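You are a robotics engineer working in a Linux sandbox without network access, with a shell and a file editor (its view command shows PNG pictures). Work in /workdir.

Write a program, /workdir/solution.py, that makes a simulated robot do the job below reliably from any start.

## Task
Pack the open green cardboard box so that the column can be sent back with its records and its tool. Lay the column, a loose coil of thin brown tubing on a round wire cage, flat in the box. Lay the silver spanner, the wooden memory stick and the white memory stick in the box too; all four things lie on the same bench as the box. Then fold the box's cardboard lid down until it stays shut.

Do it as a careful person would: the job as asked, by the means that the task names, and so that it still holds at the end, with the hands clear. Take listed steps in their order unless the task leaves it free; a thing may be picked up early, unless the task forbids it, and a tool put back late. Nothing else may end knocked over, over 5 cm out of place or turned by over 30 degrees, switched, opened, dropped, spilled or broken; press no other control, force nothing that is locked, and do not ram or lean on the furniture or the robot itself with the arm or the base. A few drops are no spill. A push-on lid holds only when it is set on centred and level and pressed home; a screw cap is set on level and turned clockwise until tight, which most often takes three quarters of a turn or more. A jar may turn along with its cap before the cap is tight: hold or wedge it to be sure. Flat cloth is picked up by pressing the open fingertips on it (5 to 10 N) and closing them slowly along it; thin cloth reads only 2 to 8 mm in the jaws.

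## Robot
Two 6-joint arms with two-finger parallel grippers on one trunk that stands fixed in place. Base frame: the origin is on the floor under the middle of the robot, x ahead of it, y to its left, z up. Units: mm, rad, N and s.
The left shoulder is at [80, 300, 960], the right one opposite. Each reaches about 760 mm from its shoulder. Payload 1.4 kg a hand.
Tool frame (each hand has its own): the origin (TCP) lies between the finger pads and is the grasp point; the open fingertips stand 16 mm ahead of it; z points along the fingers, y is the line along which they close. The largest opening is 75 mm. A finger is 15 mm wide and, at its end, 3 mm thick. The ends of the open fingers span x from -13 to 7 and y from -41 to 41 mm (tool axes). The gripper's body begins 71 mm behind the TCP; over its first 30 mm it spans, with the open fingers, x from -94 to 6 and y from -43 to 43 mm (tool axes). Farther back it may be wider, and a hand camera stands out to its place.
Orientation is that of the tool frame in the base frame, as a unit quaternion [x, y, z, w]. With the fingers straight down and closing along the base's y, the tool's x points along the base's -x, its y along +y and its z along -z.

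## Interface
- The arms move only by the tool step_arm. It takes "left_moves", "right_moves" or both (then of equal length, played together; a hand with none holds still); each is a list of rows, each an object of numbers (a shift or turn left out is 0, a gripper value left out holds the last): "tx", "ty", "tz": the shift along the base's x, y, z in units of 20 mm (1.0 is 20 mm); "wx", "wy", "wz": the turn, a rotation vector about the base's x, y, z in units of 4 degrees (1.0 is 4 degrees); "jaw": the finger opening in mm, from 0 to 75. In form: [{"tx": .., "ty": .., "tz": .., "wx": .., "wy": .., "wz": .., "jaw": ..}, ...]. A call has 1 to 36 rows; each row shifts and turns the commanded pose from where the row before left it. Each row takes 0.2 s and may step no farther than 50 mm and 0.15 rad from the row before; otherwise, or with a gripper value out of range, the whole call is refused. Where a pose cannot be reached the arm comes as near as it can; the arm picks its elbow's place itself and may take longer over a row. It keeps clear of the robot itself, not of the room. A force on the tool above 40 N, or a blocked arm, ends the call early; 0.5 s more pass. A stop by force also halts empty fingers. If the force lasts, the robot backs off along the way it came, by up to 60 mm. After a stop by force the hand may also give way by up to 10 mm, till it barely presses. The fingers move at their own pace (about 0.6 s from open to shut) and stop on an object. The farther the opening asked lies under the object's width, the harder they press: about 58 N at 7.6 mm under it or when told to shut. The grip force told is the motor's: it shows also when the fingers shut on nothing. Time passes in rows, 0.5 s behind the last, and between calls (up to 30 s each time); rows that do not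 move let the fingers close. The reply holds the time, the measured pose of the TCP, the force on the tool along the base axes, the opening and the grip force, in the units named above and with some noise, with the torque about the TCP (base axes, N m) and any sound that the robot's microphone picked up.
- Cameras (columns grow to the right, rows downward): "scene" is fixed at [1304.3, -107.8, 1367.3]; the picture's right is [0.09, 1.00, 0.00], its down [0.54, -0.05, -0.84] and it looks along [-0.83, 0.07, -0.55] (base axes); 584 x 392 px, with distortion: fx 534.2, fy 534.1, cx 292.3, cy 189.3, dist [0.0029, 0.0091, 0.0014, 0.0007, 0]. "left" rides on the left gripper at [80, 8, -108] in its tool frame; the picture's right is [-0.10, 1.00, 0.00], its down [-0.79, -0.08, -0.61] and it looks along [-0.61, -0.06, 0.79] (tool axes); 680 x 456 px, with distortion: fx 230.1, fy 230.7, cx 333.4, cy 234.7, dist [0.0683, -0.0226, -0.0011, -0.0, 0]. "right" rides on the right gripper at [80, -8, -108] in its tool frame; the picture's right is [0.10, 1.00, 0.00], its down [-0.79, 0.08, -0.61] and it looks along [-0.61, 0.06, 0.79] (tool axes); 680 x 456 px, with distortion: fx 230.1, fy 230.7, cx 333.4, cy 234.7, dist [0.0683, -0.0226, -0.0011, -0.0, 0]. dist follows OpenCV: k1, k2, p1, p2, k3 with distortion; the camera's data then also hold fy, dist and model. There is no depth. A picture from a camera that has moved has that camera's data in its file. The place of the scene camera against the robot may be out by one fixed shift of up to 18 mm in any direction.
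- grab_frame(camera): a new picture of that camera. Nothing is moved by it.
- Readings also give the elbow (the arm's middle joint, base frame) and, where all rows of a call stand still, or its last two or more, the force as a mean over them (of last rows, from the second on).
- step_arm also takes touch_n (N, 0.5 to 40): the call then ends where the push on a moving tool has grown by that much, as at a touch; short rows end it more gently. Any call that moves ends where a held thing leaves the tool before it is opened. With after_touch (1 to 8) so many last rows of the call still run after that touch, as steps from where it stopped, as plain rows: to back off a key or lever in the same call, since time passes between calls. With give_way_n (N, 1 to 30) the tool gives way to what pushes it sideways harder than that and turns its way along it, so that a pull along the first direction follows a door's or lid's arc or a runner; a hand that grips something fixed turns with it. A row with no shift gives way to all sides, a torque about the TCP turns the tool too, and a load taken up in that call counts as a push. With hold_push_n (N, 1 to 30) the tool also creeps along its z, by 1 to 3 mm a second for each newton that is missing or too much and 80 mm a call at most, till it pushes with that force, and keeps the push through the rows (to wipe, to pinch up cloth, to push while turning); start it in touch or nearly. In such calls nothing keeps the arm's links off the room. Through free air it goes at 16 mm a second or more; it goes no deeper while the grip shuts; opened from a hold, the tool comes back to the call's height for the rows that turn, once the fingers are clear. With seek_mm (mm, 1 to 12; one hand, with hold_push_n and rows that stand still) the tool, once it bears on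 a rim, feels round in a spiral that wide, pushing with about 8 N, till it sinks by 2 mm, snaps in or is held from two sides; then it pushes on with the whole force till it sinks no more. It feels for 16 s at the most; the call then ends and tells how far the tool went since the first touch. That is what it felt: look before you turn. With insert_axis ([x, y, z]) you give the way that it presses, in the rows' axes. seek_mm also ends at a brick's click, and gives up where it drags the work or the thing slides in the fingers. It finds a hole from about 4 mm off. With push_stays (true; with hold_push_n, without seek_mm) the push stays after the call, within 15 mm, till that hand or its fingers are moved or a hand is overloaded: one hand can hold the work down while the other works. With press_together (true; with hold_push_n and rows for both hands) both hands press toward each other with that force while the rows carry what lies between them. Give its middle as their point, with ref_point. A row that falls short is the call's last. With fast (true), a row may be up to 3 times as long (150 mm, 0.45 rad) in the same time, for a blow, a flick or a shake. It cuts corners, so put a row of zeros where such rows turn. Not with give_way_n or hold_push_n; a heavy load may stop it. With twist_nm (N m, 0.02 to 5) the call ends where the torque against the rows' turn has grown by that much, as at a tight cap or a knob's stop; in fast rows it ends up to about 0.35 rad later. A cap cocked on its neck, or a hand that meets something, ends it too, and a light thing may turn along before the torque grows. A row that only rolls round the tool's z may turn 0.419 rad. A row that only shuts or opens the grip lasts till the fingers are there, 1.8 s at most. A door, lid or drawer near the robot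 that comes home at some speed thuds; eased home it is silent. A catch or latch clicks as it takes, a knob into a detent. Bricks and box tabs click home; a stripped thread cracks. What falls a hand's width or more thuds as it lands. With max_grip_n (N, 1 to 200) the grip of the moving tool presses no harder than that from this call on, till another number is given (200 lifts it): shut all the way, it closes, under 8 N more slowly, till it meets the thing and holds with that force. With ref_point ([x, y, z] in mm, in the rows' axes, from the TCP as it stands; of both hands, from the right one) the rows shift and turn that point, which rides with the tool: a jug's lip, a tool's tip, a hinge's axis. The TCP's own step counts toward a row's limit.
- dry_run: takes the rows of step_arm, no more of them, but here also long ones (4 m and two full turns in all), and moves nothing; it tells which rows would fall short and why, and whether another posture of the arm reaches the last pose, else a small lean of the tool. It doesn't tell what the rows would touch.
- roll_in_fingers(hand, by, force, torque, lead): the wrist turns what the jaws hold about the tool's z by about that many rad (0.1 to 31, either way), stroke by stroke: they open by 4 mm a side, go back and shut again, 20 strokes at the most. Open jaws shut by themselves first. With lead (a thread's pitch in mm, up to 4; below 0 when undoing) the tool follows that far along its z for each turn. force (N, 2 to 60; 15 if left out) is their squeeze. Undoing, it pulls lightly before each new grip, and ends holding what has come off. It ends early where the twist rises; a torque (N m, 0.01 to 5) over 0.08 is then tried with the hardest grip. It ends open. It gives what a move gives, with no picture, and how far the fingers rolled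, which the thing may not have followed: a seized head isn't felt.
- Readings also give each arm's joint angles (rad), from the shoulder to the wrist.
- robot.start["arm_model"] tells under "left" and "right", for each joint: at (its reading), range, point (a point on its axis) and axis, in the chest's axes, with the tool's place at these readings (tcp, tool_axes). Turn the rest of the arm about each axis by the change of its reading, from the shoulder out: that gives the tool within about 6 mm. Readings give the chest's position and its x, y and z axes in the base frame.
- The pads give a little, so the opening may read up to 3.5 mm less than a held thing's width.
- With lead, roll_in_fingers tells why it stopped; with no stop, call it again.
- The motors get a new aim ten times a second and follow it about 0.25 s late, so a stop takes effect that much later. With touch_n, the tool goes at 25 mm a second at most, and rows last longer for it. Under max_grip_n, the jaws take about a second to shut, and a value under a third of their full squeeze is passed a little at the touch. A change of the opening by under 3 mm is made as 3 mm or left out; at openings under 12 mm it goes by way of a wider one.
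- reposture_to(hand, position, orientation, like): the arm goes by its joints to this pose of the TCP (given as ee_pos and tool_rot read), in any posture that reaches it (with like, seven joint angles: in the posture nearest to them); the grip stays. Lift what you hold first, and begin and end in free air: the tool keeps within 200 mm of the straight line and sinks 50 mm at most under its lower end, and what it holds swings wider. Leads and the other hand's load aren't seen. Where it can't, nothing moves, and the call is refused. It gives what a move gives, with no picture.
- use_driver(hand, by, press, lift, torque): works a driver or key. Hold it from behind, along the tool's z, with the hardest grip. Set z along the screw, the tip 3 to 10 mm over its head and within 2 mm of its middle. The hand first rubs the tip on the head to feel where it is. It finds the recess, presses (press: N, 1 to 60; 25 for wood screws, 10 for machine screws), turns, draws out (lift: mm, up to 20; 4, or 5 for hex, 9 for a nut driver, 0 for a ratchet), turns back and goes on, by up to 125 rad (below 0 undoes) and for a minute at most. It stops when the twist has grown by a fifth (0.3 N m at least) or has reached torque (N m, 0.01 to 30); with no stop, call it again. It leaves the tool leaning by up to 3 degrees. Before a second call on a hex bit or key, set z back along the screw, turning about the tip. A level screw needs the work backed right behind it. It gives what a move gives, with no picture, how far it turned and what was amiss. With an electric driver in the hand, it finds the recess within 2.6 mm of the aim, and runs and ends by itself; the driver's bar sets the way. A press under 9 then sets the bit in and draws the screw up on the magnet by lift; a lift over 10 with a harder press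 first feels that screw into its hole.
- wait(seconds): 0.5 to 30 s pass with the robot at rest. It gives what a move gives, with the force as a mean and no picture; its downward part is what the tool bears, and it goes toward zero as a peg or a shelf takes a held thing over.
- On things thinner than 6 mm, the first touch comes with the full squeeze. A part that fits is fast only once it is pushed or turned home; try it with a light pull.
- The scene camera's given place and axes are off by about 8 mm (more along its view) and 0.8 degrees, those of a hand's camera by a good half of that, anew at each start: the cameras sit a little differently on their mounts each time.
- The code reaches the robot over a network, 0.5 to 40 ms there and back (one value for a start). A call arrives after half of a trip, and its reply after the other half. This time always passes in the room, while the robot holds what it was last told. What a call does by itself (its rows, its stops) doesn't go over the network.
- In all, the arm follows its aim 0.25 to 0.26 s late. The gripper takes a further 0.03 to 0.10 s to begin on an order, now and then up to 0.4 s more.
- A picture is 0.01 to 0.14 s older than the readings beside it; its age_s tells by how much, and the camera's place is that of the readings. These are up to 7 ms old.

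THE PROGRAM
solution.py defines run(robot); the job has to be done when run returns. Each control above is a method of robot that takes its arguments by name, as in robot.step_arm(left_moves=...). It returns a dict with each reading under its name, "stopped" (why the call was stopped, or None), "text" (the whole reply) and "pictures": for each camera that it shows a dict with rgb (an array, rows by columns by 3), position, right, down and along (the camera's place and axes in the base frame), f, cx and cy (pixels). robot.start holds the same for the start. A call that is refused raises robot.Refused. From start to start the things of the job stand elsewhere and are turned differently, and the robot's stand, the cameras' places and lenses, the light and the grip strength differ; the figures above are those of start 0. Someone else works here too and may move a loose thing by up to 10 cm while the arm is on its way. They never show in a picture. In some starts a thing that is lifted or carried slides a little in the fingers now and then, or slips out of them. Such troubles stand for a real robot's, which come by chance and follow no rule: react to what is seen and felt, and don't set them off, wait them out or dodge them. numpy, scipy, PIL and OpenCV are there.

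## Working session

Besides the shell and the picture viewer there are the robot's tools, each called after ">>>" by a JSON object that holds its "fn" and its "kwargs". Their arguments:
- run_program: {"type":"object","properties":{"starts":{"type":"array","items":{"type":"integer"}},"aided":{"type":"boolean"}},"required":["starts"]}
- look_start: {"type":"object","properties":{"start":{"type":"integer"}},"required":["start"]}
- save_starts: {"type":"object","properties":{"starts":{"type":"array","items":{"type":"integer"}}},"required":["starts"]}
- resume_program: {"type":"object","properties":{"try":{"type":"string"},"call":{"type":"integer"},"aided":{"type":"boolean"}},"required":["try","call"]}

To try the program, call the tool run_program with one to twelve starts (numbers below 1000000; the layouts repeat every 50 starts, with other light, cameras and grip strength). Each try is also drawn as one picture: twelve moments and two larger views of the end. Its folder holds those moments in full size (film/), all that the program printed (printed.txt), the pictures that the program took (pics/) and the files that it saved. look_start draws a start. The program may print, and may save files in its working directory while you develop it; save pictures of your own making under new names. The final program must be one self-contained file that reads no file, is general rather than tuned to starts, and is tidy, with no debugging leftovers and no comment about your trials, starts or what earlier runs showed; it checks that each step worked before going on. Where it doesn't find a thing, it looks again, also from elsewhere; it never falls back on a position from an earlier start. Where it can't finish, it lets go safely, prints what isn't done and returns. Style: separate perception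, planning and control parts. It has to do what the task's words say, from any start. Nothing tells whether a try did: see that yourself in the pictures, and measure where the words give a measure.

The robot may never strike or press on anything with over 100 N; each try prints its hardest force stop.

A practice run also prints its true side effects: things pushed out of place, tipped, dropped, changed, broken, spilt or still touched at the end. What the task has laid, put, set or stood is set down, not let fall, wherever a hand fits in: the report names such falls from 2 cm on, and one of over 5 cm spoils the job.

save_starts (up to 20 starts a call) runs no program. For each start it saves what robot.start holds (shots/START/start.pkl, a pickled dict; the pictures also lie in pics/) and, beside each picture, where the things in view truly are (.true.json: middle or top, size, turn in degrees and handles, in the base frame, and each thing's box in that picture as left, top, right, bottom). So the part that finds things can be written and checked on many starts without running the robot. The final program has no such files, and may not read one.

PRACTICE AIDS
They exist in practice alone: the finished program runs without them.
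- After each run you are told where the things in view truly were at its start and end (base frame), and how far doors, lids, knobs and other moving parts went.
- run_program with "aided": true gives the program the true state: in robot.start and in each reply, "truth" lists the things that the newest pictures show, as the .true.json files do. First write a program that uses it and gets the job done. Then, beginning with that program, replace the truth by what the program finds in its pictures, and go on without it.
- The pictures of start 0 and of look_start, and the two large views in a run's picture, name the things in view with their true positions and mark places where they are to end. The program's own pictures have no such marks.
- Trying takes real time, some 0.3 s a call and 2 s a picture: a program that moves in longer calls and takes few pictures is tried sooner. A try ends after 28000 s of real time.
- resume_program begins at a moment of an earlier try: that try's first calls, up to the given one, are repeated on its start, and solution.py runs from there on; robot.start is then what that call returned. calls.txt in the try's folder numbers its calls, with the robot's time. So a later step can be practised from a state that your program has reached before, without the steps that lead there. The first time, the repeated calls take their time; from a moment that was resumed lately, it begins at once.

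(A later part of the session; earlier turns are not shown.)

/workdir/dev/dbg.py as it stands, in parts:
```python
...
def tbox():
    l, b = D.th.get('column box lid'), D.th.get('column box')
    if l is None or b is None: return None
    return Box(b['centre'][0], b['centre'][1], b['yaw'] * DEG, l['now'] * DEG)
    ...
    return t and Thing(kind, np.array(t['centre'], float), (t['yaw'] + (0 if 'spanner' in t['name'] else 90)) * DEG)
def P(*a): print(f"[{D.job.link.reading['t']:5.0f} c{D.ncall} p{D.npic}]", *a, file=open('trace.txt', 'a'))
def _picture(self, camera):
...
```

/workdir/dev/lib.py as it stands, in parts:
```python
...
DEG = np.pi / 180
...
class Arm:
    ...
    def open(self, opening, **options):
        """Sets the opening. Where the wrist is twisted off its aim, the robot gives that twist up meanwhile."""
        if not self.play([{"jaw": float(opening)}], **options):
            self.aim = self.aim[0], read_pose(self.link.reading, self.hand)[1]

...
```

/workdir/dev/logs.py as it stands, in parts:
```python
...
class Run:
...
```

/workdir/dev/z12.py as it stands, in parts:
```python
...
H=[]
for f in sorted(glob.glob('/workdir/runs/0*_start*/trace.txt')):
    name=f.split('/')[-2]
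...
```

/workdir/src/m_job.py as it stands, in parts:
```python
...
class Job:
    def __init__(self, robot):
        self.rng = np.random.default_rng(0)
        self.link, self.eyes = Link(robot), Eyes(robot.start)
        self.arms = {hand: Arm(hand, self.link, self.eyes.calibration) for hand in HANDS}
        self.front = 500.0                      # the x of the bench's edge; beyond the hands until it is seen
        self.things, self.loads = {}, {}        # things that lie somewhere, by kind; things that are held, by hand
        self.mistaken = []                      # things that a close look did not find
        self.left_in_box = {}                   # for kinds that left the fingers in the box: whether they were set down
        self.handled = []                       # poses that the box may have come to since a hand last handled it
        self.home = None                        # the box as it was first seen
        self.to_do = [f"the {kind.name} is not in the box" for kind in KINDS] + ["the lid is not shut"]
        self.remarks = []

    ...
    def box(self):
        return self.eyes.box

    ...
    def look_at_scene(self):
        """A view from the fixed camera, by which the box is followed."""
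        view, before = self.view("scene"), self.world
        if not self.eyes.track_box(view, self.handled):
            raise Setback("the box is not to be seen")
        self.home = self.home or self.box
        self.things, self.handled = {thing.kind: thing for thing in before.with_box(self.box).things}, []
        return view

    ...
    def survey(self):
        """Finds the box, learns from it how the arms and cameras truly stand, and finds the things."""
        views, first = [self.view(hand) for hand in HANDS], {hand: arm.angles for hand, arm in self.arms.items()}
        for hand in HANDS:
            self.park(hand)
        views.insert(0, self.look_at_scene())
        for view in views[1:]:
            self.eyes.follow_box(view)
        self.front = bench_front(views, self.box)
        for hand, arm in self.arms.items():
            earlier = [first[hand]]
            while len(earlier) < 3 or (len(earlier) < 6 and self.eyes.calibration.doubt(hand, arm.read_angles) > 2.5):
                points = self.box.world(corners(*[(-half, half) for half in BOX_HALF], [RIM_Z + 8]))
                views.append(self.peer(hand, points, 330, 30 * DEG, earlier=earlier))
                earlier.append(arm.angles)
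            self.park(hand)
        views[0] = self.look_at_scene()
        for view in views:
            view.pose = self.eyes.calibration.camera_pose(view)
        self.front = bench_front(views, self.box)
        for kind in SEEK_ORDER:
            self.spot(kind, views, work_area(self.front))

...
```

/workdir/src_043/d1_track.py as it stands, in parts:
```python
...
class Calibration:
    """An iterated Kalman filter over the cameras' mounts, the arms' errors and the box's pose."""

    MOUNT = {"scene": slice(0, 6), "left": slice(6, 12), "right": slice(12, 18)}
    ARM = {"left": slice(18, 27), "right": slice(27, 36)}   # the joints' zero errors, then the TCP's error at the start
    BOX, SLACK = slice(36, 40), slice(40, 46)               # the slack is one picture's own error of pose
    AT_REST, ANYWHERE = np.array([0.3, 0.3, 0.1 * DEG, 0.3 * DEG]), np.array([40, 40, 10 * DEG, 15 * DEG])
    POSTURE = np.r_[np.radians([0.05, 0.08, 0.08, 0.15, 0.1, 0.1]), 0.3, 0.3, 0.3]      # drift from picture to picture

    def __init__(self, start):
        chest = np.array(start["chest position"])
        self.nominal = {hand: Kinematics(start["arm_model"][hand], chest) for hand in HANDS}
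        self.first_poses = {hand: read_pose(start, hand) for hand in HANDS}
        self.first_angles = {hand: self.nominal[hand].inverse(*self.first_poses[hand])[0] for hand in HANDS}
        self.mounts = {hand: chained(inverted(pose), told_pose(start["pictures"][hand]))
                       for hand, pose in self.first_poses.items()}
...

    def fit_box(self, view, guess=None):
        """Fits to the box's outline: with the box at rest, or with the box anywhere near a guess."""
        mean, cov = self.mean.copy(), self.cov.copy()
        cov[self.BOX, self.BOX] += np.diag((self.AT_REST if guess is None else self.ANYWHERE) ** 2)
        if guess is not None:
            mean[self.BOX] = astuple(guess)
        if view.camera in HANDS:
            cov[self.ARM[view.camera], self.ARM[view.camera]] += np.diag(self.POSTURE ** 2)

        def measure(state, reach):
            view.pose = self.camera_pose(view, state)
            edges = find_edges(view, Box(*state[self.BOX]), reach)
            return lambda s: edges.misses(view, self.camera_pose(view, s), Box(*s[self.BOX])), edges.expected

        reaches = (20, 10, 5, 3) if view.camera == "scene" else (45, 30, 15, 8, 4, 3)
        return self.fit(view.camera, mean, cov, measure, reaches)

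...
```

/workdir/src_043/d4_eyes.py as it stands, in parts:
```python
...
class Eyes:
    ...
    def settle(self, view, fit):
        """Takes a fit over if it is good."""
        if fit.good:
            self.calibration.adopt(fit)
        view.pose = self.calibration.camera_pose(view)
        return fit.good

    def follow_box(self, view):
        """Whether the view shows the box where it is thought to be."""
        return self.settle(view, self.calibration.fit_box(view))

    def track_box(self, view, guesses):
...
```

View /workdir/view/s.png

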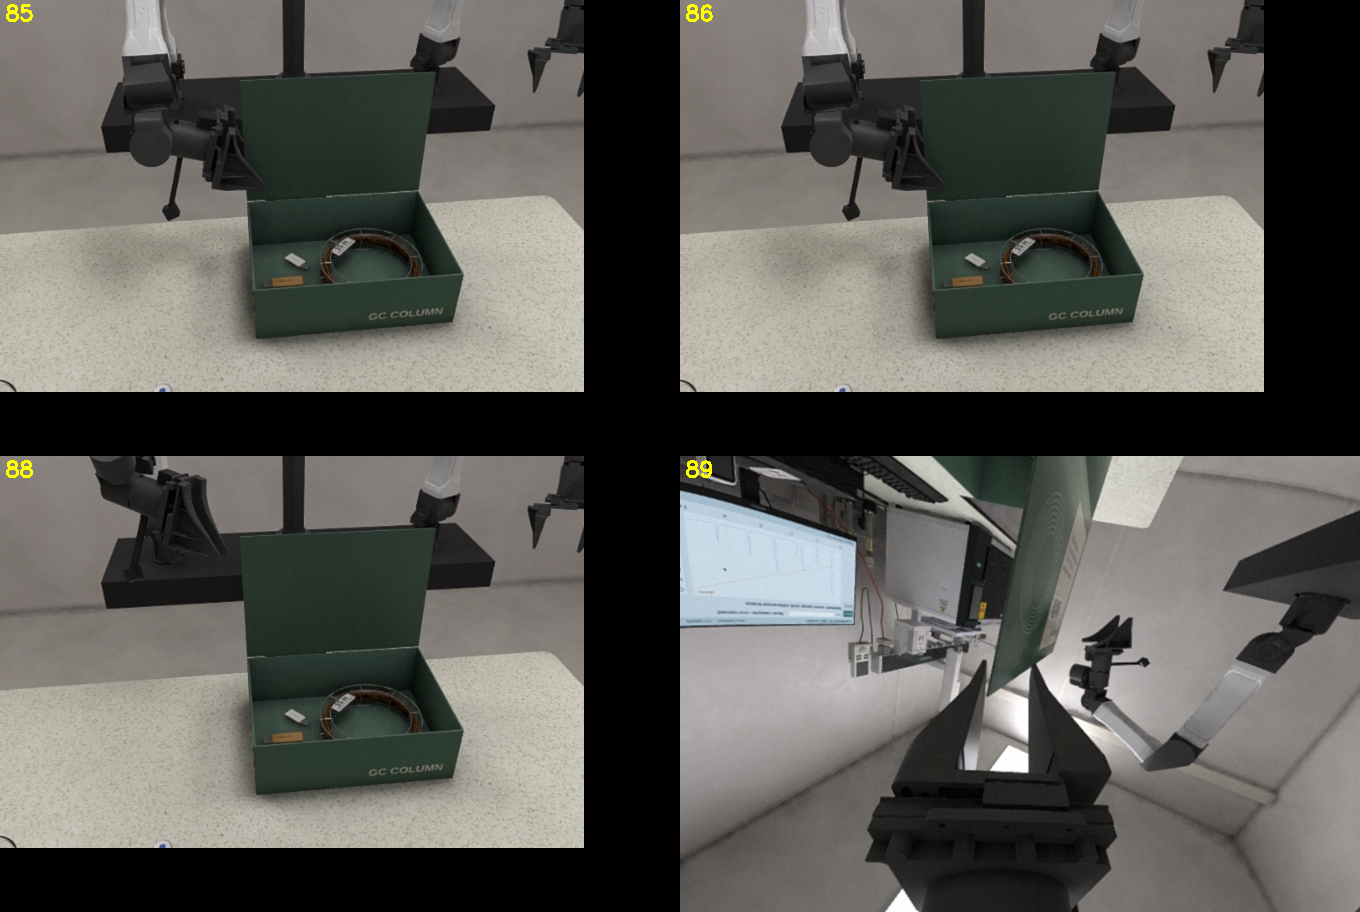

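```bash
cd /workdir; python - <<'E'
import sys
sys.path.insert(0,'/workdir/dev'); from ed import *
sub('d1_track.py','''    AT_REST, ANYWHERE = np.array([0.3, 0.3, 0.1 * DEG, 0.3 * DEG]), np.array([40, 40, 10 * DEG, 15 * DEG])
''','''    AT_REST, LID_LOOSE = (np.array([0.3, 0.3, 0.1 * DEG, lid * DEG]) for lid in (0.3, 3))
    ANYWHERE = np.array([40, 40, 10 * DEG, 15 * DEG])
''')
sub('d1_track.py','''    def fit_box(self, view, guess=None):
        """Fits to the box's outline: with the box at rest, or with the box anywhere near a guess."""
        mean, cov = self.mean.copy(), self.cov.copy()
        cov[self.BOX, self.BOX] += np.diag((self.AT_REST if guess is None else self.ANYWHERE) ** 2)
''','''    def fit_box(self, view, guess=None, play=AT_REST):
        """Fits to the box's outline: with the box where it was but for some play, or anywhere near a guess."""
        mean, cov = self.mean.copy(), self.cov.copy()
        cov[self.BOX, self.BOX] += np.diag((play if guess is None else self.ANYWHERE) ** 2)
''')
sub('d4_eyes.py','''        """Whether the view shows the box where it is thought to be."""
        return self.settle(view, self.calibration.fit_box(view))
''','''        """Whether the view shows the box where it is thought to be, if need be with the lid at another angle."""
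        plays = Calibration.AT_REST, Calibration.LID_LOOSE
        return any(self.settle(view, self.calibration.fit_box(view, play=play)) for play in plays)
''')
sub('m_job.py','''        self.home = self.home or self.box
''','')
sub('m_job.py','''        views[0] = self.look_at_scene()
        for view in views:
''','''        views[0], self.home = self.look_at_scene(), self.box
        for view in views:
''')
sub('m_job.py','''        self.home = None                        # the box as it was first seen
''','''        self.home = None                        # the box as it stood when it was surveyed
''')
E
grep -n "DEG" src/d1_track.py | head; dev/build.sh; python dev/lint.py; dev/build.sh dev/dbg.py; cd dev; cat > z14.py <<'E'
from logs import *
import re,os
np.set_printoptions(precision=1,suppress=True,linewidth=200)
for f in sorted(glob.glob('/workdir/runs/0*_start*/trace.txt')):
    name=f.split('/')[-2]
    if name[:3] not in sys.argv[1:] or not os.path.exists(f.replace('trace.txt','log.pkl')): continue
    r=None
    for l in open(f):
        m=re.search(r' p(\d+)\]\s+fit (left|right) BAD n(\d+) ',l)
        if m and int(m.group(3))>=12:
            r=r or Run(name);n=int(m.group(1))
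            if r.log[n-1][0]!=m.group(2): continue
            v=r.view(n,after=False);C=r.E.calibration;t=tbox(r.th)
            a,b=C.fit_box(v),C.fit_box(v,play=C.LID_LOOSE)
            if b.good: print(name,n,f'lid err {(C.box.lid-t.lid)/DEG:.1f}',a.count,round(a.share,2),round(a.surprise),'->',b.count,round(b.share,2),round(b.surprise),f'lid err {(b.box.lid-t.lid)/DEG:.1f}')
E
OMP_NUM_THREADS=1 python z14.py 039 040 043 050 051
```

```text
11:    AT_REST, LID_LOOSE = (np.array([0.3, 0.3, 0.1 * DEG, lid * DEG]) for lid in (0.3, 3))
12:    ANYWHERE = np.array([40, 40, 10 * DEG, 15 * DEG])
22:        mount, arm = [3, 3, 5.5] + [0.4 * DEG] * 3, [*np.array([0.6, 0.6, 0.7, 3.5, 2, 2.5]) * DEG, 5, 7, 3]
24:        self.cov = np.diag(np.r_[[12] * 3, [0.9 * DEG] * 3, mount, mount, arm, arm, self.AT_REST, np.ones(6)] ** 2)
72:        cov[self.SLACK, self.SLACK] = np.diag(np.repeat([0.7, 0.15 * DEG], 3) ** 2)
used once: []
2340 lines; longest 120
039_start179 14 lid err 0.2 102 0.72 43 -> 95 0.7 40 lid err -0.8
039_start179 17 lid err 0.2 82 0.77 41 -> 80 0.75 38 lid err 0.7
040_start182 25 lid err 0.4 25 0.74 6 -> 25 0.74 6 lid err 0.5
040_start183 43 lid err 0.3 24 0.96 9 -> 25 1.0 8 lid err 1.2
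040_start186 30 lid err -1.1 25 0.89 2 -> 25 0.89 2 lid err -1.1
043_start107 35 lid err 0.4 25 0.93 3 -> 25 0.93 3 lid err 0.3
043_start179 21 lid err 0.5 25 0.54 5 -> 26 0.57 5 lid err 0.3
043_start182 25 lid err 0.3 29 0.97 1 -> 29 0.97 1 lid err 0.3
050_start186 30 lid err -0.9 25 0.93 4 -> 25 0.93 4 lid err -0.9
051_start402 89 lid err 4.4 58 0.89 47 -> 71 0.97 6 lid err 0.1
051_start412 71 lid err 0.4 24 0.89 3 -> 25 0.93 2 lid err -0.3
051_start413 76 lid err 0.4 24 0.96 6 -> 28 1.0 5 lid err -0.5
```

```bash
cd /workdir; python - <<'E'
import sys
sys.path.insert(0,'/workdir/dev'); from ed import *
sub('m_job.py','''        views[0], self.home = self.look_at_scene(), self.box
''','''        views[0] = self.look_at_scene()
        self.home = self.box
''')
E
dev/build.sh dev/dbg.py; for s in 404 405 415; do echo == $s; grep -h -B7 -A5 SETBACK runs/051_start$s/trace.txt | cut -c1-170; done
```

```text
== 404
[  125 c50 p22]    plan_transfer 3+2 grasp [54.  46.5 -0.1] 0.56 lay [47.7 -7.1] [-147.5    0.3   -0.3]
[  130 c51 p22]    travel left p [533.6 384.2 805.5] miss [-2.3 -1.2 -2.7] F [-0.1, 0.2, 1.7] jaw 52.0 clear 24 5s
[  130 c53 p24]    fit left BAD n0 0.00 s0 err [-1.5 -4.1  0.  -0.4] off [ 0.4 -0.2 -0.2 -1.7  0.8 -1.4] doubt 2.8
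[  130 c53 p24]    is_there [-2.  1. -0.]
[  134 c57 p24]    settle left p [538.5 393.9 768.2] miss [-0.3  0.7 -0.8] F [-1.7, -0.9, 1.5] jaw 52.0
[  136 c58 p24]    open left p [540.4 393.1 768.7] miss [ 1.6 -0.1 -0.3] F [-2.1, 0.4, 1.0] jaw 21.5
[  136 c58 p24]    grip left p [540.4 393.1 768.7] miss [ 1.6 -0.1 -0.3] F [-2.1, 0.4, 1.0] jaw 21.5
[  139 c60 p24] SETBACK the left arm was stopped in row 3 (left hand): the held thing left the tool; the commanded pose is now the measured one
[  139 c60 p24] recover
[  139 c61 p24]    open left p [535.3 386.8 809.4] miss [-0.3  0.5 -0.3] F [-0.1, -0.3, -0.3] jaw 0.0
[  139 c61 p24]    grip left p [535.3 386.8 809.4] miss [-0.3  0.5 -0.3] F [-0.1, -0.3, -0.3] jaw 0.0
[  140 c62 p24]    open left p [535.3 386.7 809.4] miss [-0.3  0.4 -0.3] F [-1.8, 0.6, 0.1] jaw 34.0
[  148 c66 p24]    travel left p [339.  449.4 969.5] miss [-1.  -0.6 -0.5] F [1.2, -0.5, -1.7] jaw 75.0 clear 101 4s
== 405
[  182 c83 p32]    travel right p [ 604.4 -290.6  802.9] miss [-0.3 -1.5 -3.8] F [-2.2, 0.7, 1.3] jaw 39.0 clear 33 4s
[  182 c85 p34]    fit right BAD n0 0.00 s0 err [-0.8  2.   0.3 -0.2] off [-0.2 -0.1 -0.3 -1.  -0.4  3.1] doubt 2.6
[  182 c85 p34]    is_there [-0.7 -0.6 -0. ]
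[  188 c92 p34]    settle right p [ 604.8 -292.4  768.3] miss [-2.3 -0.5 -5.6] F [4.9, 0.0, -1.2] jaw 39.0
[  190 c94 p34]    touch_down right p [ 606.3 -292.   766.8] miss [-1.4  0.4  5.8] F [-2.0, 0.0, 4.5] jaw 39.0
[  191 c95 p34]    open right p [ 606.7 -293.9  767.1] miss [-1.  -1.5  6.1] F [-2.1, -0.3, 3.7] jaw 9.9
[  191 c95 p34]    grip right p [ 606.7 -293.9  767.1] miss [-1.  -1.5  6.1] F [-2.1, -0.3, 3.7] jaw 9.9
[  194 c97 p34] SETBACK the right arm was stopped in row 3 (right hand): the held thing left the tool; the commanded pose is now the measured one
[  194 c97 p34] recover
[  194 c98 p34]    open right p [ 608.6 -289.5  814.9] miss [0. 0. 0.] F [0.4, -0.2, -0.5] jaw 0.0
[  194 c98 p34]    grip right p [ 608.6 -289.5  814.9] miss [0. 0. 0.] F [0.4, -0.2, -0.5] jaw 0.0
[  195 c99 p34]    open right p [ 608.1 -289.5  814.9] miss [-0.5 -0.  -0. ] F [-1.0, -0.1, 0.0] jaw 24.0
[  202 c103 p34]    travel right p [ 339.3 -451.9  972.6] miss [-0.7 -1.8  2.5] F [5.4, -1.9, 1.8] jaw 74.7 clear 100 4s
== 415
[  177 c93 p38]    travel right p [ 511.5 -393.3  804.6] miss [ 0.6  0.6 -2.3] F [0.2, 0.0, 1.3] jaw 38.1 clear 35 6s
[  177 c95 p40]    fit right ok  n33 0.89 s0 err [-0.6  1.6  0.3 -0. ] off [-0.3  0.  -0.3 -1.7 -0.7  2.3] doubt 2.0
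[  177 c95 p40]    is_there [ 1.2 -7.2 -0. ]
[  180 c98 p40]    settle right p [ 515.1 -395.1  773.9] miss [-0.6 -0.6 -0. ] F [1.8, -0.7, 1.2] jaw 38.1
[  182 c100 p40]    touch_down right p [ 512.9 -394.1  765.6] miss [-3.   0.   4.8] F [-5.4, 0.1, 2.9] jaw 37.9
[  183 c101 p40]    open right p [ 515.5 -394.5  765.7] miss [-0.4 -0.4  4.8] F [-3.7, -0.4, 3.3] jaw 9.6
[  183 c101 p40]    grip right p [ 515.5 -394.5  765.7] miss [-0.4 -0.4  4.8] F [-3.7, -0.4, 3.3] jaw 9.6
[  186 c103 p40] SETBACK the right arm was stopped in row 2 (right hand): the held thing left the tool; the commanded pose is now the measured one
[  186 c103 p40] recover
[  186 c104 p40]    open right p [ 516.1 -396.   798.1] miss [0.  0.  0.1] F [-0.7, 0.4, 0.0] jaw 0.0
[  186 c104 p40]    grip right p [ 516.1 -396.   798.1] miss [0.  0.  0.1] F [-0.7, 0.4, 0.0] jaw 0.0
[  187 c105 p40]    open right p [ 516.  -395.9  798.1] miss [-0.1  0.1  0.1] F [-1.2, 0.0, 0.3] jaw 24.0
[  193 c109 p40]    travel right p [ 341.7 -450.7  971.3] miss [ 1.7 -0.7  1.3] F [3.3, -1.1, 0.1] jaw 74.9 clear 101 3s
```

>>> {"fn": "run_program", "kwargs": {"starts": [418,419,420,421,422,423,425,426,428,430,412,402], "aided": true}}

```text
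start 418: the program ran to its end; ended at 449 s after 284 calls; force stops 0; side effects: none; picture: runs/052_start418/film.png
truly, at the start (base frame, mm): capillary column middle [473.0, 360.0, 767.0], turned 57.0 degrees; column box top [579.0, 100.0, 753.0], turned 176.0 degrees; wooden memory stick middle [491.0, -179.0, 755.0], turned 9.0 degrees; white memory stick middle [579.0, -213.0, 754.0], turned -105.0 degrees; 10 mm spanner middle [526.0, -369.0, 753.0], turned 168.0 degrees; column box lid middle [573.0, 11.0, 955.0], turned to 79.9 degrees (shut 0.0, open 100.0); column box middle [579.0, 100.0, 799.0], turned 176.0 degrees; headspace cap middle [805.0, -314.0, 821.0], turned -90.0 degrees; headspace vial middle [805.0, -314.0, 787.0], turned -90.0 degrees; headspace cap middle [813.0, -262.0, 821.0], turned -90.0 degrees; headspace cap middle [805.0, -210.0, 821.0], turned -90.0 degrees; headspace vial middle [813.0, -262.0, 787.0], turned -90.0 degrees; headspace vial middle [805.0, -210.0, 787.0], turned -90.0 degrees; lab beaker middle [815.0, -400.0, 797.0], turned -90.0 degrees; vial cap middle [804.0, -150.0, 782.0], turned -90.0 degrees
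truly, at the end (base frame, mm): column box lid middle [579.0, 101.0, 849.0], turned to -0.0 degrees (shut 0.0, open 100.0); microfibre cloth middle [513.0, -762.0, 753.0], its own corners [[414.0, -660.0, 753.0], [409.0, -854.0, 753.0], [605.0, -861.0, 753.0], [610.0, -666.0, 754.0]], 100% lying open
truly, parts that move: column box lid turns from 0 (shut) to 100 (open) degrees: 79.9 at the start, -0 to 97 on the way, -0 at the end; vortex switch turns from -10 (shut) to 10 (open) degrees: -10 at the start, -10 to -10 on the way, -10 at the end
The box is packed and shut.

start 419: the program ran to its end; ended at 417 s after 279 calls; force stops 0; side effects: none; picture: runs/052_start419/film.png
truly, at the start (base frame, mm): capillary column middle [501.0, 329.0, 767.0], turned -157.0 degrees; wooden memory stick middle [470.0, -239.0, 755.0], turned 175.0 degrees; white memory stick middle [405.0, -417.0, 754.0], turned 78.0 degrees; 10 mm spanner middle [516.0, -351.0, 753.0], turned -95.0 degrees; column box lid middle [472.0, -44.0, 955.0], turned to 79.9 degrees (shut 0.0, open 100.0); column box middle [559.0, -25.0, 799.0], turned 102.0 degrees; headspace cap middle [805.0, -260.0, 821.0], turned -90.0 degrees; headspace cap middle [805.0, -364.0, 821.0], turned -90.0 degrees; headspace cap middle [813.0, -312.0, 821.0], turned -90.0 degrees; headspace vial middle [805.0, -260.0, 787.0], turned -90.0 degrees; headspace vial middle [805.0, -364.0, 787.0], turned -90.0 degrees; headspace vial middle [813.0, -312.0, 787.0], turned -90.0 degrees; vial cap middle [804.0, -200.0, 782.0], turned -90.0 degrees; vial cap middle [804.0, -143.0, 782.0], turned -90.0 degrees
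truly, at the end (base frame, mm): column box lid middle [560.0, -26.0, 849.0], turned to -0.0 degrees (shut 0.0, open 100.0)
truly, parts that move: column box lid turns from 0 (shut) to 100 (open) degrees: 79.9 at the start, -0 to 97.7 on the way, -0 at the end; vortex switch turns from -10 (shut) to 10 (open) degrees: -10 at the start, -10 to -10 on the way, -10 at the end
Setback: the wooden memory stick keeps being moved
The box is packed and shut.

start 420: the program ran to its end; ended at 426 s after 272 calls; force stops 0; side effects: none; picture: runs/052_start420/film.png
truly, at the start (base frame, mm): capillary column middle [558.0, 266.0, 767.0], turned -175.0 degrees; column box top [546.0, -14.0, 753.0], turned 101.0 degrees; wooden memory stick middle [479.0, -240.0, 755.0], turned -83.0 degrees; white memory stick middle [506.0, -293.0, 754.0], turned 143.0 degrees; 10 mm spanner middle [510.0, -399.0, 753.0], turned 40.0 degrees; column box lid middle [459.0, -31.0, 955.0], turned to 79.9 degrees (shut 0.0, open 100.0); column box middle [546.0, -14.0, 799.0], turned 101.0 degrees; headspace cap middle [805.0, -260.0, 821.0], turned -90.0 degrees; headspace cap middle [805.0, -364.0, 821.0], turned -90.0 degrees; headspace cap middle [813.0, -312.0, 821.0], turned -90.0 degrees; headspace vial middle [805.0, -260.0, 787.0], turned -90.0 degrees; headspace vial middle [805.0, -364.0, 787.0], turned -90.0 degrees; headspace vial middle [813.0, -312.0, 787.0], turned -90.0 degrees; vial cap middle [804.0, -200.0, 782.0], turned -90.0 degrees; vial cap middle [804.0, -143.0, 782.0], turned -90.0 degrees
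truly, at the end (base frame, mm): column box lid middle [542.0, -16.0, 849.0], turned to -0.0 degrees (shut 0.0, open 100.0)
truly, parts that move: column box lid turns from 0 (shut) to 100 (open) degrees: 79.9 at the start, -0 to 98.3 on the way, -0 at the end
The box is packed and shut.

start 421: the program ran to its end; ended at 436 s after 282 calls; force stops 0; side effects: none; picture: runs/052_start421/film.png
truly, at the start (base frame, mm): capillary column middle [585.0, 282.0, 767.0], turned 106.0 degrees; column box top [666.0, -7.0, 753.0], turned -173.0 degrees; wooden memory stick middle [522.0, -194.0, 755.0], turned -72.0 degrees; white memory stick middle [618.0, -396.0, 754.0], turned 60.0 degrees; 10 mm spanner middle [556.0, -279.0, 753.0], turned 146.0 degrees; column box lid middle [677.0, -95.0, 955.0], turned to 79.9 degrees (shut 0.0, open 100.0); column box middle [666.0, -7.0, 799.0], turned -173.0 degrees
truly, at the end (base frame, mm): capillary column middle [720.0, -16.0, 771.0], turned 162.0 degrees; column box lid middle [667.0, -12.0, 849.0], turned to -0.0 degrees (shut 0.0, open 100.0)
truly, parts that move: column box lid turns from 0 (shut) to 100 (open) degrees: 79.9 at the start, -0 to 79.9 on the way, -0 at the end
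The box is packed and shut.

start 422: the program ran to its end; ended at 420 s after 282 calls; force stops 1, the hardest at 40 N; side effects: none; picture: runs/052_start422/film.png
truly, at the start (base frame, mm): capillary column middle [606.0, 371.0, 767.0], turned 97.0 degrees; wooden memory stick middle [429.0, -89.0, 755.0], turned -115.0 degrees; white memory stick middle [400.0, -326.0, 754.0], turned 25.0 degrees; 10 mm spanner middle [578.0, -91.0, 753.0], turned 7.0 degrees; column box lid middle [619.0, 100.0, 955.0], turned to 79.9 degrees (shut 0.0, open 100.0); lab beaker middle [815.0, -350.0, 797.0], turned -90.0 degrees; column box middle [530.0, 100.0, 799.0], turned -90.0 degrees; microfibre cloth middle [513.0, -712.0, 753.0], its own corners [[414.0, -610.0, 753.0], [409.0, -804.0, 753.0], [605.0, -811.0, 753.0], [610.0, -616.0, 754.0]], 100% lying open
truly, at the end (base frame, mm): capillary column middle [549.0, 93.0, 771.0], turned 109.0 degrees; column box top [529.0, 102.0, 753.0], turned -89.0 degrees; wooden memory stick middle [546.0, 130.0, 759.0], turned -88.0 degrees; white memory stick middle [454.0, 45.0, 758.0], turned 88.0 degrees; 10 mm spanner middle [501.0, -7.0, 757.0], turned -17.0 degrees; column box lid middle [529.0, 102.0, 849.0], turned to -0.0 degrees (shut 0.0, open 100.0); microfibre cloth middle [513.0, -712.0, 753.0], its own corners [[414.0, -610.0, 753.0], [409.0, -804.0, 753.0], [605.0, -811.0, 753.0], [610.0, -616.0, 754.0]], 100% lying open; column box middle [529.0, 102.0, 799.0], turned -89.0 degrees
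truly, parts that move: column box lid turns from 0 (shut) to 100 (open) degrees: 79.9 at the start, -0 to 79.9 on the way, -0 at the end
Setback: the left arm is held up
Setback: the left arm is held up
Setback: the wooden memory stick is not seen lying in the box
Setback: the right arm was stopped in row 1 (right hand): the force on the tool passed its limit at 40 N (the readings are from after the stop); the commanded pose is now the measured one
The box is packed and shut.

start 423: the program ran to its end; ended at 379 s after 251 calls; force stops 0; side effects: none; picture: runs/052_start423/film.png
truly, at the start (base frame, mm): capillary column middle [537.0, 332.0, 767.0], turned -56.0 degrees; column box top [599.0, 33.0, 753.0], turned -169.0 degrees; wooden memory stick middle [522.0, -196.0, 755.0], turned -38.0 degrees; white memory stick middle [437.0, -386.0, 754.0], turned 60.0 degrees; 10 mm spanner middle [588.0, -288.0, 753.0], turned -92.0 degrees; column box lid middle [615.0, -54.0, 955.0], turned to 79.9 degrees (shut 0.0, open 100.0); column box middle [599.0, 33.0, 799.0], turned -169.0 degrees; headspace cap middle [805.0, -314.0, 821.0], turned -90.0 degrees; headspace vial middle [805.0, -314.0, 787.0], turned -90.0 degrees; headspace cap middle [813.0, -262.0, 821.0], turned -90.0 degrees; headspace cap middle [805.0, -210.0, 821.0], turned -90.0 degrees; headspace vial middle [813.0, -262.0, 787.0], turned -90.0 degrees; headspace vial middle [805.0, -210.0, 787.0], turned -90.0 degrees; lab beaker middle [815.0, -400.0, 797.0], turned -90.0 degrees; vial cap middle [804.0, -150.0, 782.0], turned -90.0 degrees
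truly, at the end (base frame, mm): column box lid middle [599.0, 31.0, 849.0], turned to -0.0 degrees (shut 0.0, open 100.0); microfibre cloth middle [513.0, -762.0, 753.0], its own corners [[414.0, -660.0, 753.0], [409.0, -854.0, 753.0], [605.0, -861.0, 753.0], [610.0, -666.0, 754.0]], 100% lying open
truly, parts that move: column box lid turns from 0 (shut) to 100 (open) degrees: 79.9 at the start, -0 to 97.7 on the way, -0 at the end
The box is packed and shut.

start 425: the program ran to its end; ended at 304 s after 211 calls; force stops 0; side effects: none; picture: runs/052_start425/film.png
truly, at the start (base frame, mm): capillary column middle [578.0, 309.0, 767.0], turned 144.0 degrees; column box top [548.0, -47.0, 753.0], turned -84.0 degrees; wooden memory stick middle [484.0, -249.0, 755.0], turned -52.0 degrees; white memory stick middle [485.0, -331.0, 754.0], turned 1.0 degrees; 10 mm spanner middle [537.0, -401.0, 753.0], turned -20.0 degrees; column box lid middle [636.0, -37.0, 955.0], turned to 79.9 degrees (shut 0.0, open 100.0); column box middle [548.0, -47.0, 799.0], turned -84.0 degrees
truly, at the end (base frame, mm): capillary column middle [547.0, -99.0, 771.0], turned 90.0 degrees; wooden memory stick middle [574.0, -102.0, 759.0], turned -144.0 degrees; white memory stick middle [549.0, 66.0, 758.0], turned 18.0 degrees; column box lid middle [547.0, -48.0, 849.0], turned to -0.0 degrees (shut 0.0, open 100.0)
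truly, parts that move: column box lid turns from 0 (shut) to 100 (open) degrees: 79.9 at the start, -0 to 79.9 on the way, -0 at the end
The box is packed and shut.

start 426: the program ran to its end; ended at 307 s after 212 calls; force stops 0; side effects: none; picture: runs/052_start426/film.png
truly, at the start (base frame, mm): capillary column middle [488.0, 303.0, 767.0], turned -3.0 degrees; column box top [472.0, -81.0, 753.0], turned -29.0 degrees; wooden memory stick middle [425.0, -312.0, 755.0], turned -150.0 degrees; white memory stick middle [425.0, -400.0, 754.0], turned 135.0 degrees; 10 mm spanner middle [530.0, -431.0, 753.0], turned -134.0 degrees; column box lid middle [515.0, -3.0, 955.0], turned to 79.9 degrees (shut 0.0, open 100.0); column box middle [472.0, -81.0, 799.0], turned -29.0 degrees; headspace cap middle [755.0, -310.0, 821.0], turned -90.0 degrees; headspace vial middle [755.0, -310.0, 787.0], turned -90.0 degrees; vial cap middle [754.0, -250.0, 782.0], turned -90.0 degrees; headspace cap middle [763.0, -362.0, 821.0], turned -90.0 degrees; headspace cap middle [755.0, -414.0, 821.0], turned -90.0 degrees; headspace vial middle [763.0, -362.0, 787.0], turned -90.0 degrees; vial cap middle [754.0, -193.0, 782.0], turned -90.0 degrees; headspace vial middle [755.0, -414.0, 787.0], turned -90.0 degrees; vial cap middle [754.0, -150.0, 782.0], turned -90.0 degrees
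truly, at the end (base frame, mm): capillary column middle [436.0, -54.0, 771.0], turned -101.0 degrees; column box lid middle [471.0, -81.0, 849.0], turned to -0.0 degrees (shut 0.0, open 100.0); column box middle [471.0, -81.0, 799.0], turned -29.0 degrees; headspace cap middle [755.0, -414.0, 821.0], turned -90.0 degrees
truly, parts that move: column box lid turns from 0 (shut) to 100 (open) degrees: 79.9 at the start, -0 to 79.9 on the way, -0 at the end; vortex switch turns from -10 (shut) to 10 (open) degrees: -10 at the start, -10 to -10 on the way, -10 at the end
The box is packed and shut.

start 428: the program ran to its end; ended at 333 s after 224 calls; force stops 0; side effects: none; picture: runs/052_start428/film.png
truly, at the start (base frame, mm): capillary column middle [530.0, 394.0, 767.0], turned -174.0 degrees; column box top [502.0, 135.0, 753.0], turned 6.0 degrees; wooden memory stick middle [391.0, -249.0, 755.0], turned -36.0 degrees; white memory stick middle [403.0, -345.0, 754.0], turned 154.0 degrees; 10 mm spanner middle [563.0, -214.0, 753.0], turned 46.0 degrees; column box lid middle [493.0, 223.0, 955.0], turned to 79.9 degrees (shut 0.0, open 100.0); headspace vial middle [813.0, -262.0, 787.0], turned -90.0 degrees; headspace vial middle [805.0, -210.0, 787.0], turned -90.0 degrees; lab beaker middle [815.0, -400.0, 797.0], turned -90.0 degrees; vial cap middle [804.0, -150.0, 782.0], turned -90.0 degrees
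truly, at the end (base frame, mm): white memory stick middle [394.0, 92.0, 758.0], turned 97.0 degrees; column box lid middle [502.0, 132.0, 849.0], turned to -0.0 degrees (shut 0.0, open 100.0); column box middle [502.0, 132.0, 799.0], turned 6.0 degrees; microfibre cloth middle [513.0, -762.0, 753.0], its own corners [[414.0, -660.0, 753.0], [409.0, -854.0, 753.0], [605.0, -861.0, 753.0], [610.0, -666.0, 754.0]], 100% lying open
truly, parts that move: column box lid turns from 0 (shut) to 100 (open) degrees: 79.9 at the start, -0 to 79.9 on the way, -0 at the end; vortex switch turns from -10 (shut) to 10 (open) degrees: -10 at the start, -10 to -10 on the way, -10 at the end
The box is packed and shut.

start 430: the program ran to its end; ended at 309 s after 216 calls; force stops 0; side effects: none; picture: runs/052_start430/film.png
truly, at the start (base frame, mm): capillary column middle [534.0, 305.0, 767.0], turned -61.0 degrees; column box top [529.0, -10.0, 753.0], turned -74.0 degrees; wooden memory stick middle [345.0, -149.0, 755.0], turned -10.0 degrees; white memory stick middle [443.0, -317.0, 754.0], turned -103.0 degrees; 10 mm spanner middle [555.0, -317.0, 753.0], turned 138.0 degrees; column box lid middle [614.0, 14.0, 955.0], turned to 79.9 degrees (shut 0.0, open 100.0); column box middle [529.0, -10.0, 799.0], turned -74.0 degrees; headspace cap middle [755.0, -260.0, 821.0], turned -90.0 degrees; headspace cap middle [755.0, -364.0, 821.0], turned -90.0 degrees; headspace cap middle [763.0, -312.0, 821.0], turned -90.0 degrees; headspace vial middle [755.0, -260.0, 787.0], turned -90.0 degrees; headspace vial middle [755.0, -364.0, 787.0], turned -90.0 degrees; headspace vial middle [763.0, -312.0, 787.0], turned -90.0 degrees; vial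 cap middle [754.0, -200.0, 782.0], turned -90.0 degrees; vial cap middle [754.0, -143.0, 782.0], turned -90.0 degrees; lab beaker middle [765.0, -450.0, 797.0], turned -90.0 degrees
truly, at the end (base frame, mm): column box lid middle [533.0, -10.0, 849.0], turned to -0.0 degrees (shut 0.0, open 100.0); microfibre cloth middle [463.0, -812.0, 753.0], its own corners [[364.0, -710.0, 753.0], [359.0, -904.0, 753.0], [555.0, -911.0, 753.0], [560.0, -716.0, 754.0]], 100% lying open
truly, parts that move: column box lid turns from 0 (shut) to 100 (open) degrees: 79.9 at the start, -0 to 79.9 on the way, -0 at the end; left key slides from 0 (shut) to 3 (open) mm: -0 at the start, -0 to -0 on the way, -0 at the end; second ctrl key slides from 0 (shut) to 3 (open) mm: -0 at the start, -0 to -0 on the way, -0 at the end; down key slides from 0 (shut) to 3 (open) mm: -0 at the start, -0 to -0 on the way, -0 at the end
The box is packed and shut.

start 412: the program ran to its end; ended at 353 s after 237 calls; force stops 0; side effects: none; picture: runs/052_start412/film.png
truly, at the start (base frame, mm): capillary column middle [422.0, 391.0, 767.0], turned -129.0 degrees; column box top [557.0, 28.0, 753.0], turned 3.0 degrees; wooden memory stick middle [368.0, -300.0, 755.0], turned 99.0 degrees; white memory stick middle [329.0, -245.0, 754.0], turned 179.0 degrees; 10 mm spanner middle [549.0, -309.0, 753.0], turned 152.0 degrees; column box lid middle [552.0, 117.0, 955.0], turned to 79.9 degrees (shut 0.0, open 100.0); column box middle [557.0, 28.0, 799.0], turned 3.0 degrees; headspace cap middle [755.0, -260.0, 821.0], turned -90.0 degrees; headspace cap middle [755.0, -364.0, 821.0], turned -90.0 degrees; headspace cap middle [763.0, -312.0,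 821.0], turned -90.0 degrees; headspace vial middle [755.0, -260.0, 787.0], turned -90.0 degrees; headspace vial middle [755.0, -364.0, 787.0], turned -90.0 degrees; headspace vial middle [763.0, -312.0, 787.0], turned -90.0 degrees; vial cap middle [754.0, -200.0, 782.0], turned -90.0 degrees; vial cap middle [754.0, -143.0, 782.0], turned -90.0 degrees; lab beaker middle [765.0, -450.0, 797.0], turned -90.0 degrees
truly, at the end (base frame, mm): white memory stick middle [450.0, 97.0, 758.0], turned -77.0 degrees; column box lid middle [557.0, 28.0, 849.0], turned to -0.0 degrees (shut 0.0, open 100.0); microfibre cloth middle [463.0, -812.0, 753.0], its own corners [[364.0, -710.0, 753.0], [359.0, -904.0, 753.0], [555.0, -911.0, 753.0], [560.0, -716.0, 754.0]], 100% lying open
truly, parts that move: column box lid turns from 0 (shut) to 100 (open) degrees: 79.9 at the start, -0 to 96.6 on the way, -0 at the end
The box is packed and shut.

start 402: the program ran to its end; ended at 460 s after 301 calls; force stops 0; side effects: none; picture: runs/052_start402/film.png
truly, at the start (base frame, mm): capillary column middle [446.0, 296.0, 767.0], turned 177.0 degrees; column box top [576.0, 3.0, 753.0], turned 90.0 degrees; wooden memory stick middle [453.0, -376.0, 755.0], turned 148.0 degrees; white memory stick middle [552.0, -211.0, 754.0], turned -160.0 degrees; 10 mm spanner middle [598.0, -327.0, 753.0], turned 41.0 degrees; column box lid middle [487.0, 3.0, 955.0], turned to 79.9 degrees (shut 0.0, open 100.0); column box middle [576.0, 3.0, 799.0], turned 90.0 degrees; headspace cap middle [805.0, -260.0, 821.0], turned -90.0 degrees
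truly, at the end (base frame, mm): column box lid middle [578.0, 5.0, 849.0], turned to -0.0 degrees (shut 0.0, open 100.0)
truly, parts that move: column box lid turns from 0 (shut) to 100 (open) degrees: 79.9 at the start, -0 to 91 on the way, -0 at the end; vortex switch turns from -10 (shut) to 10 (open) degrees: -10 at the start, -10 to -10 on the way, -10 at the end
The box is packed and shut.
```

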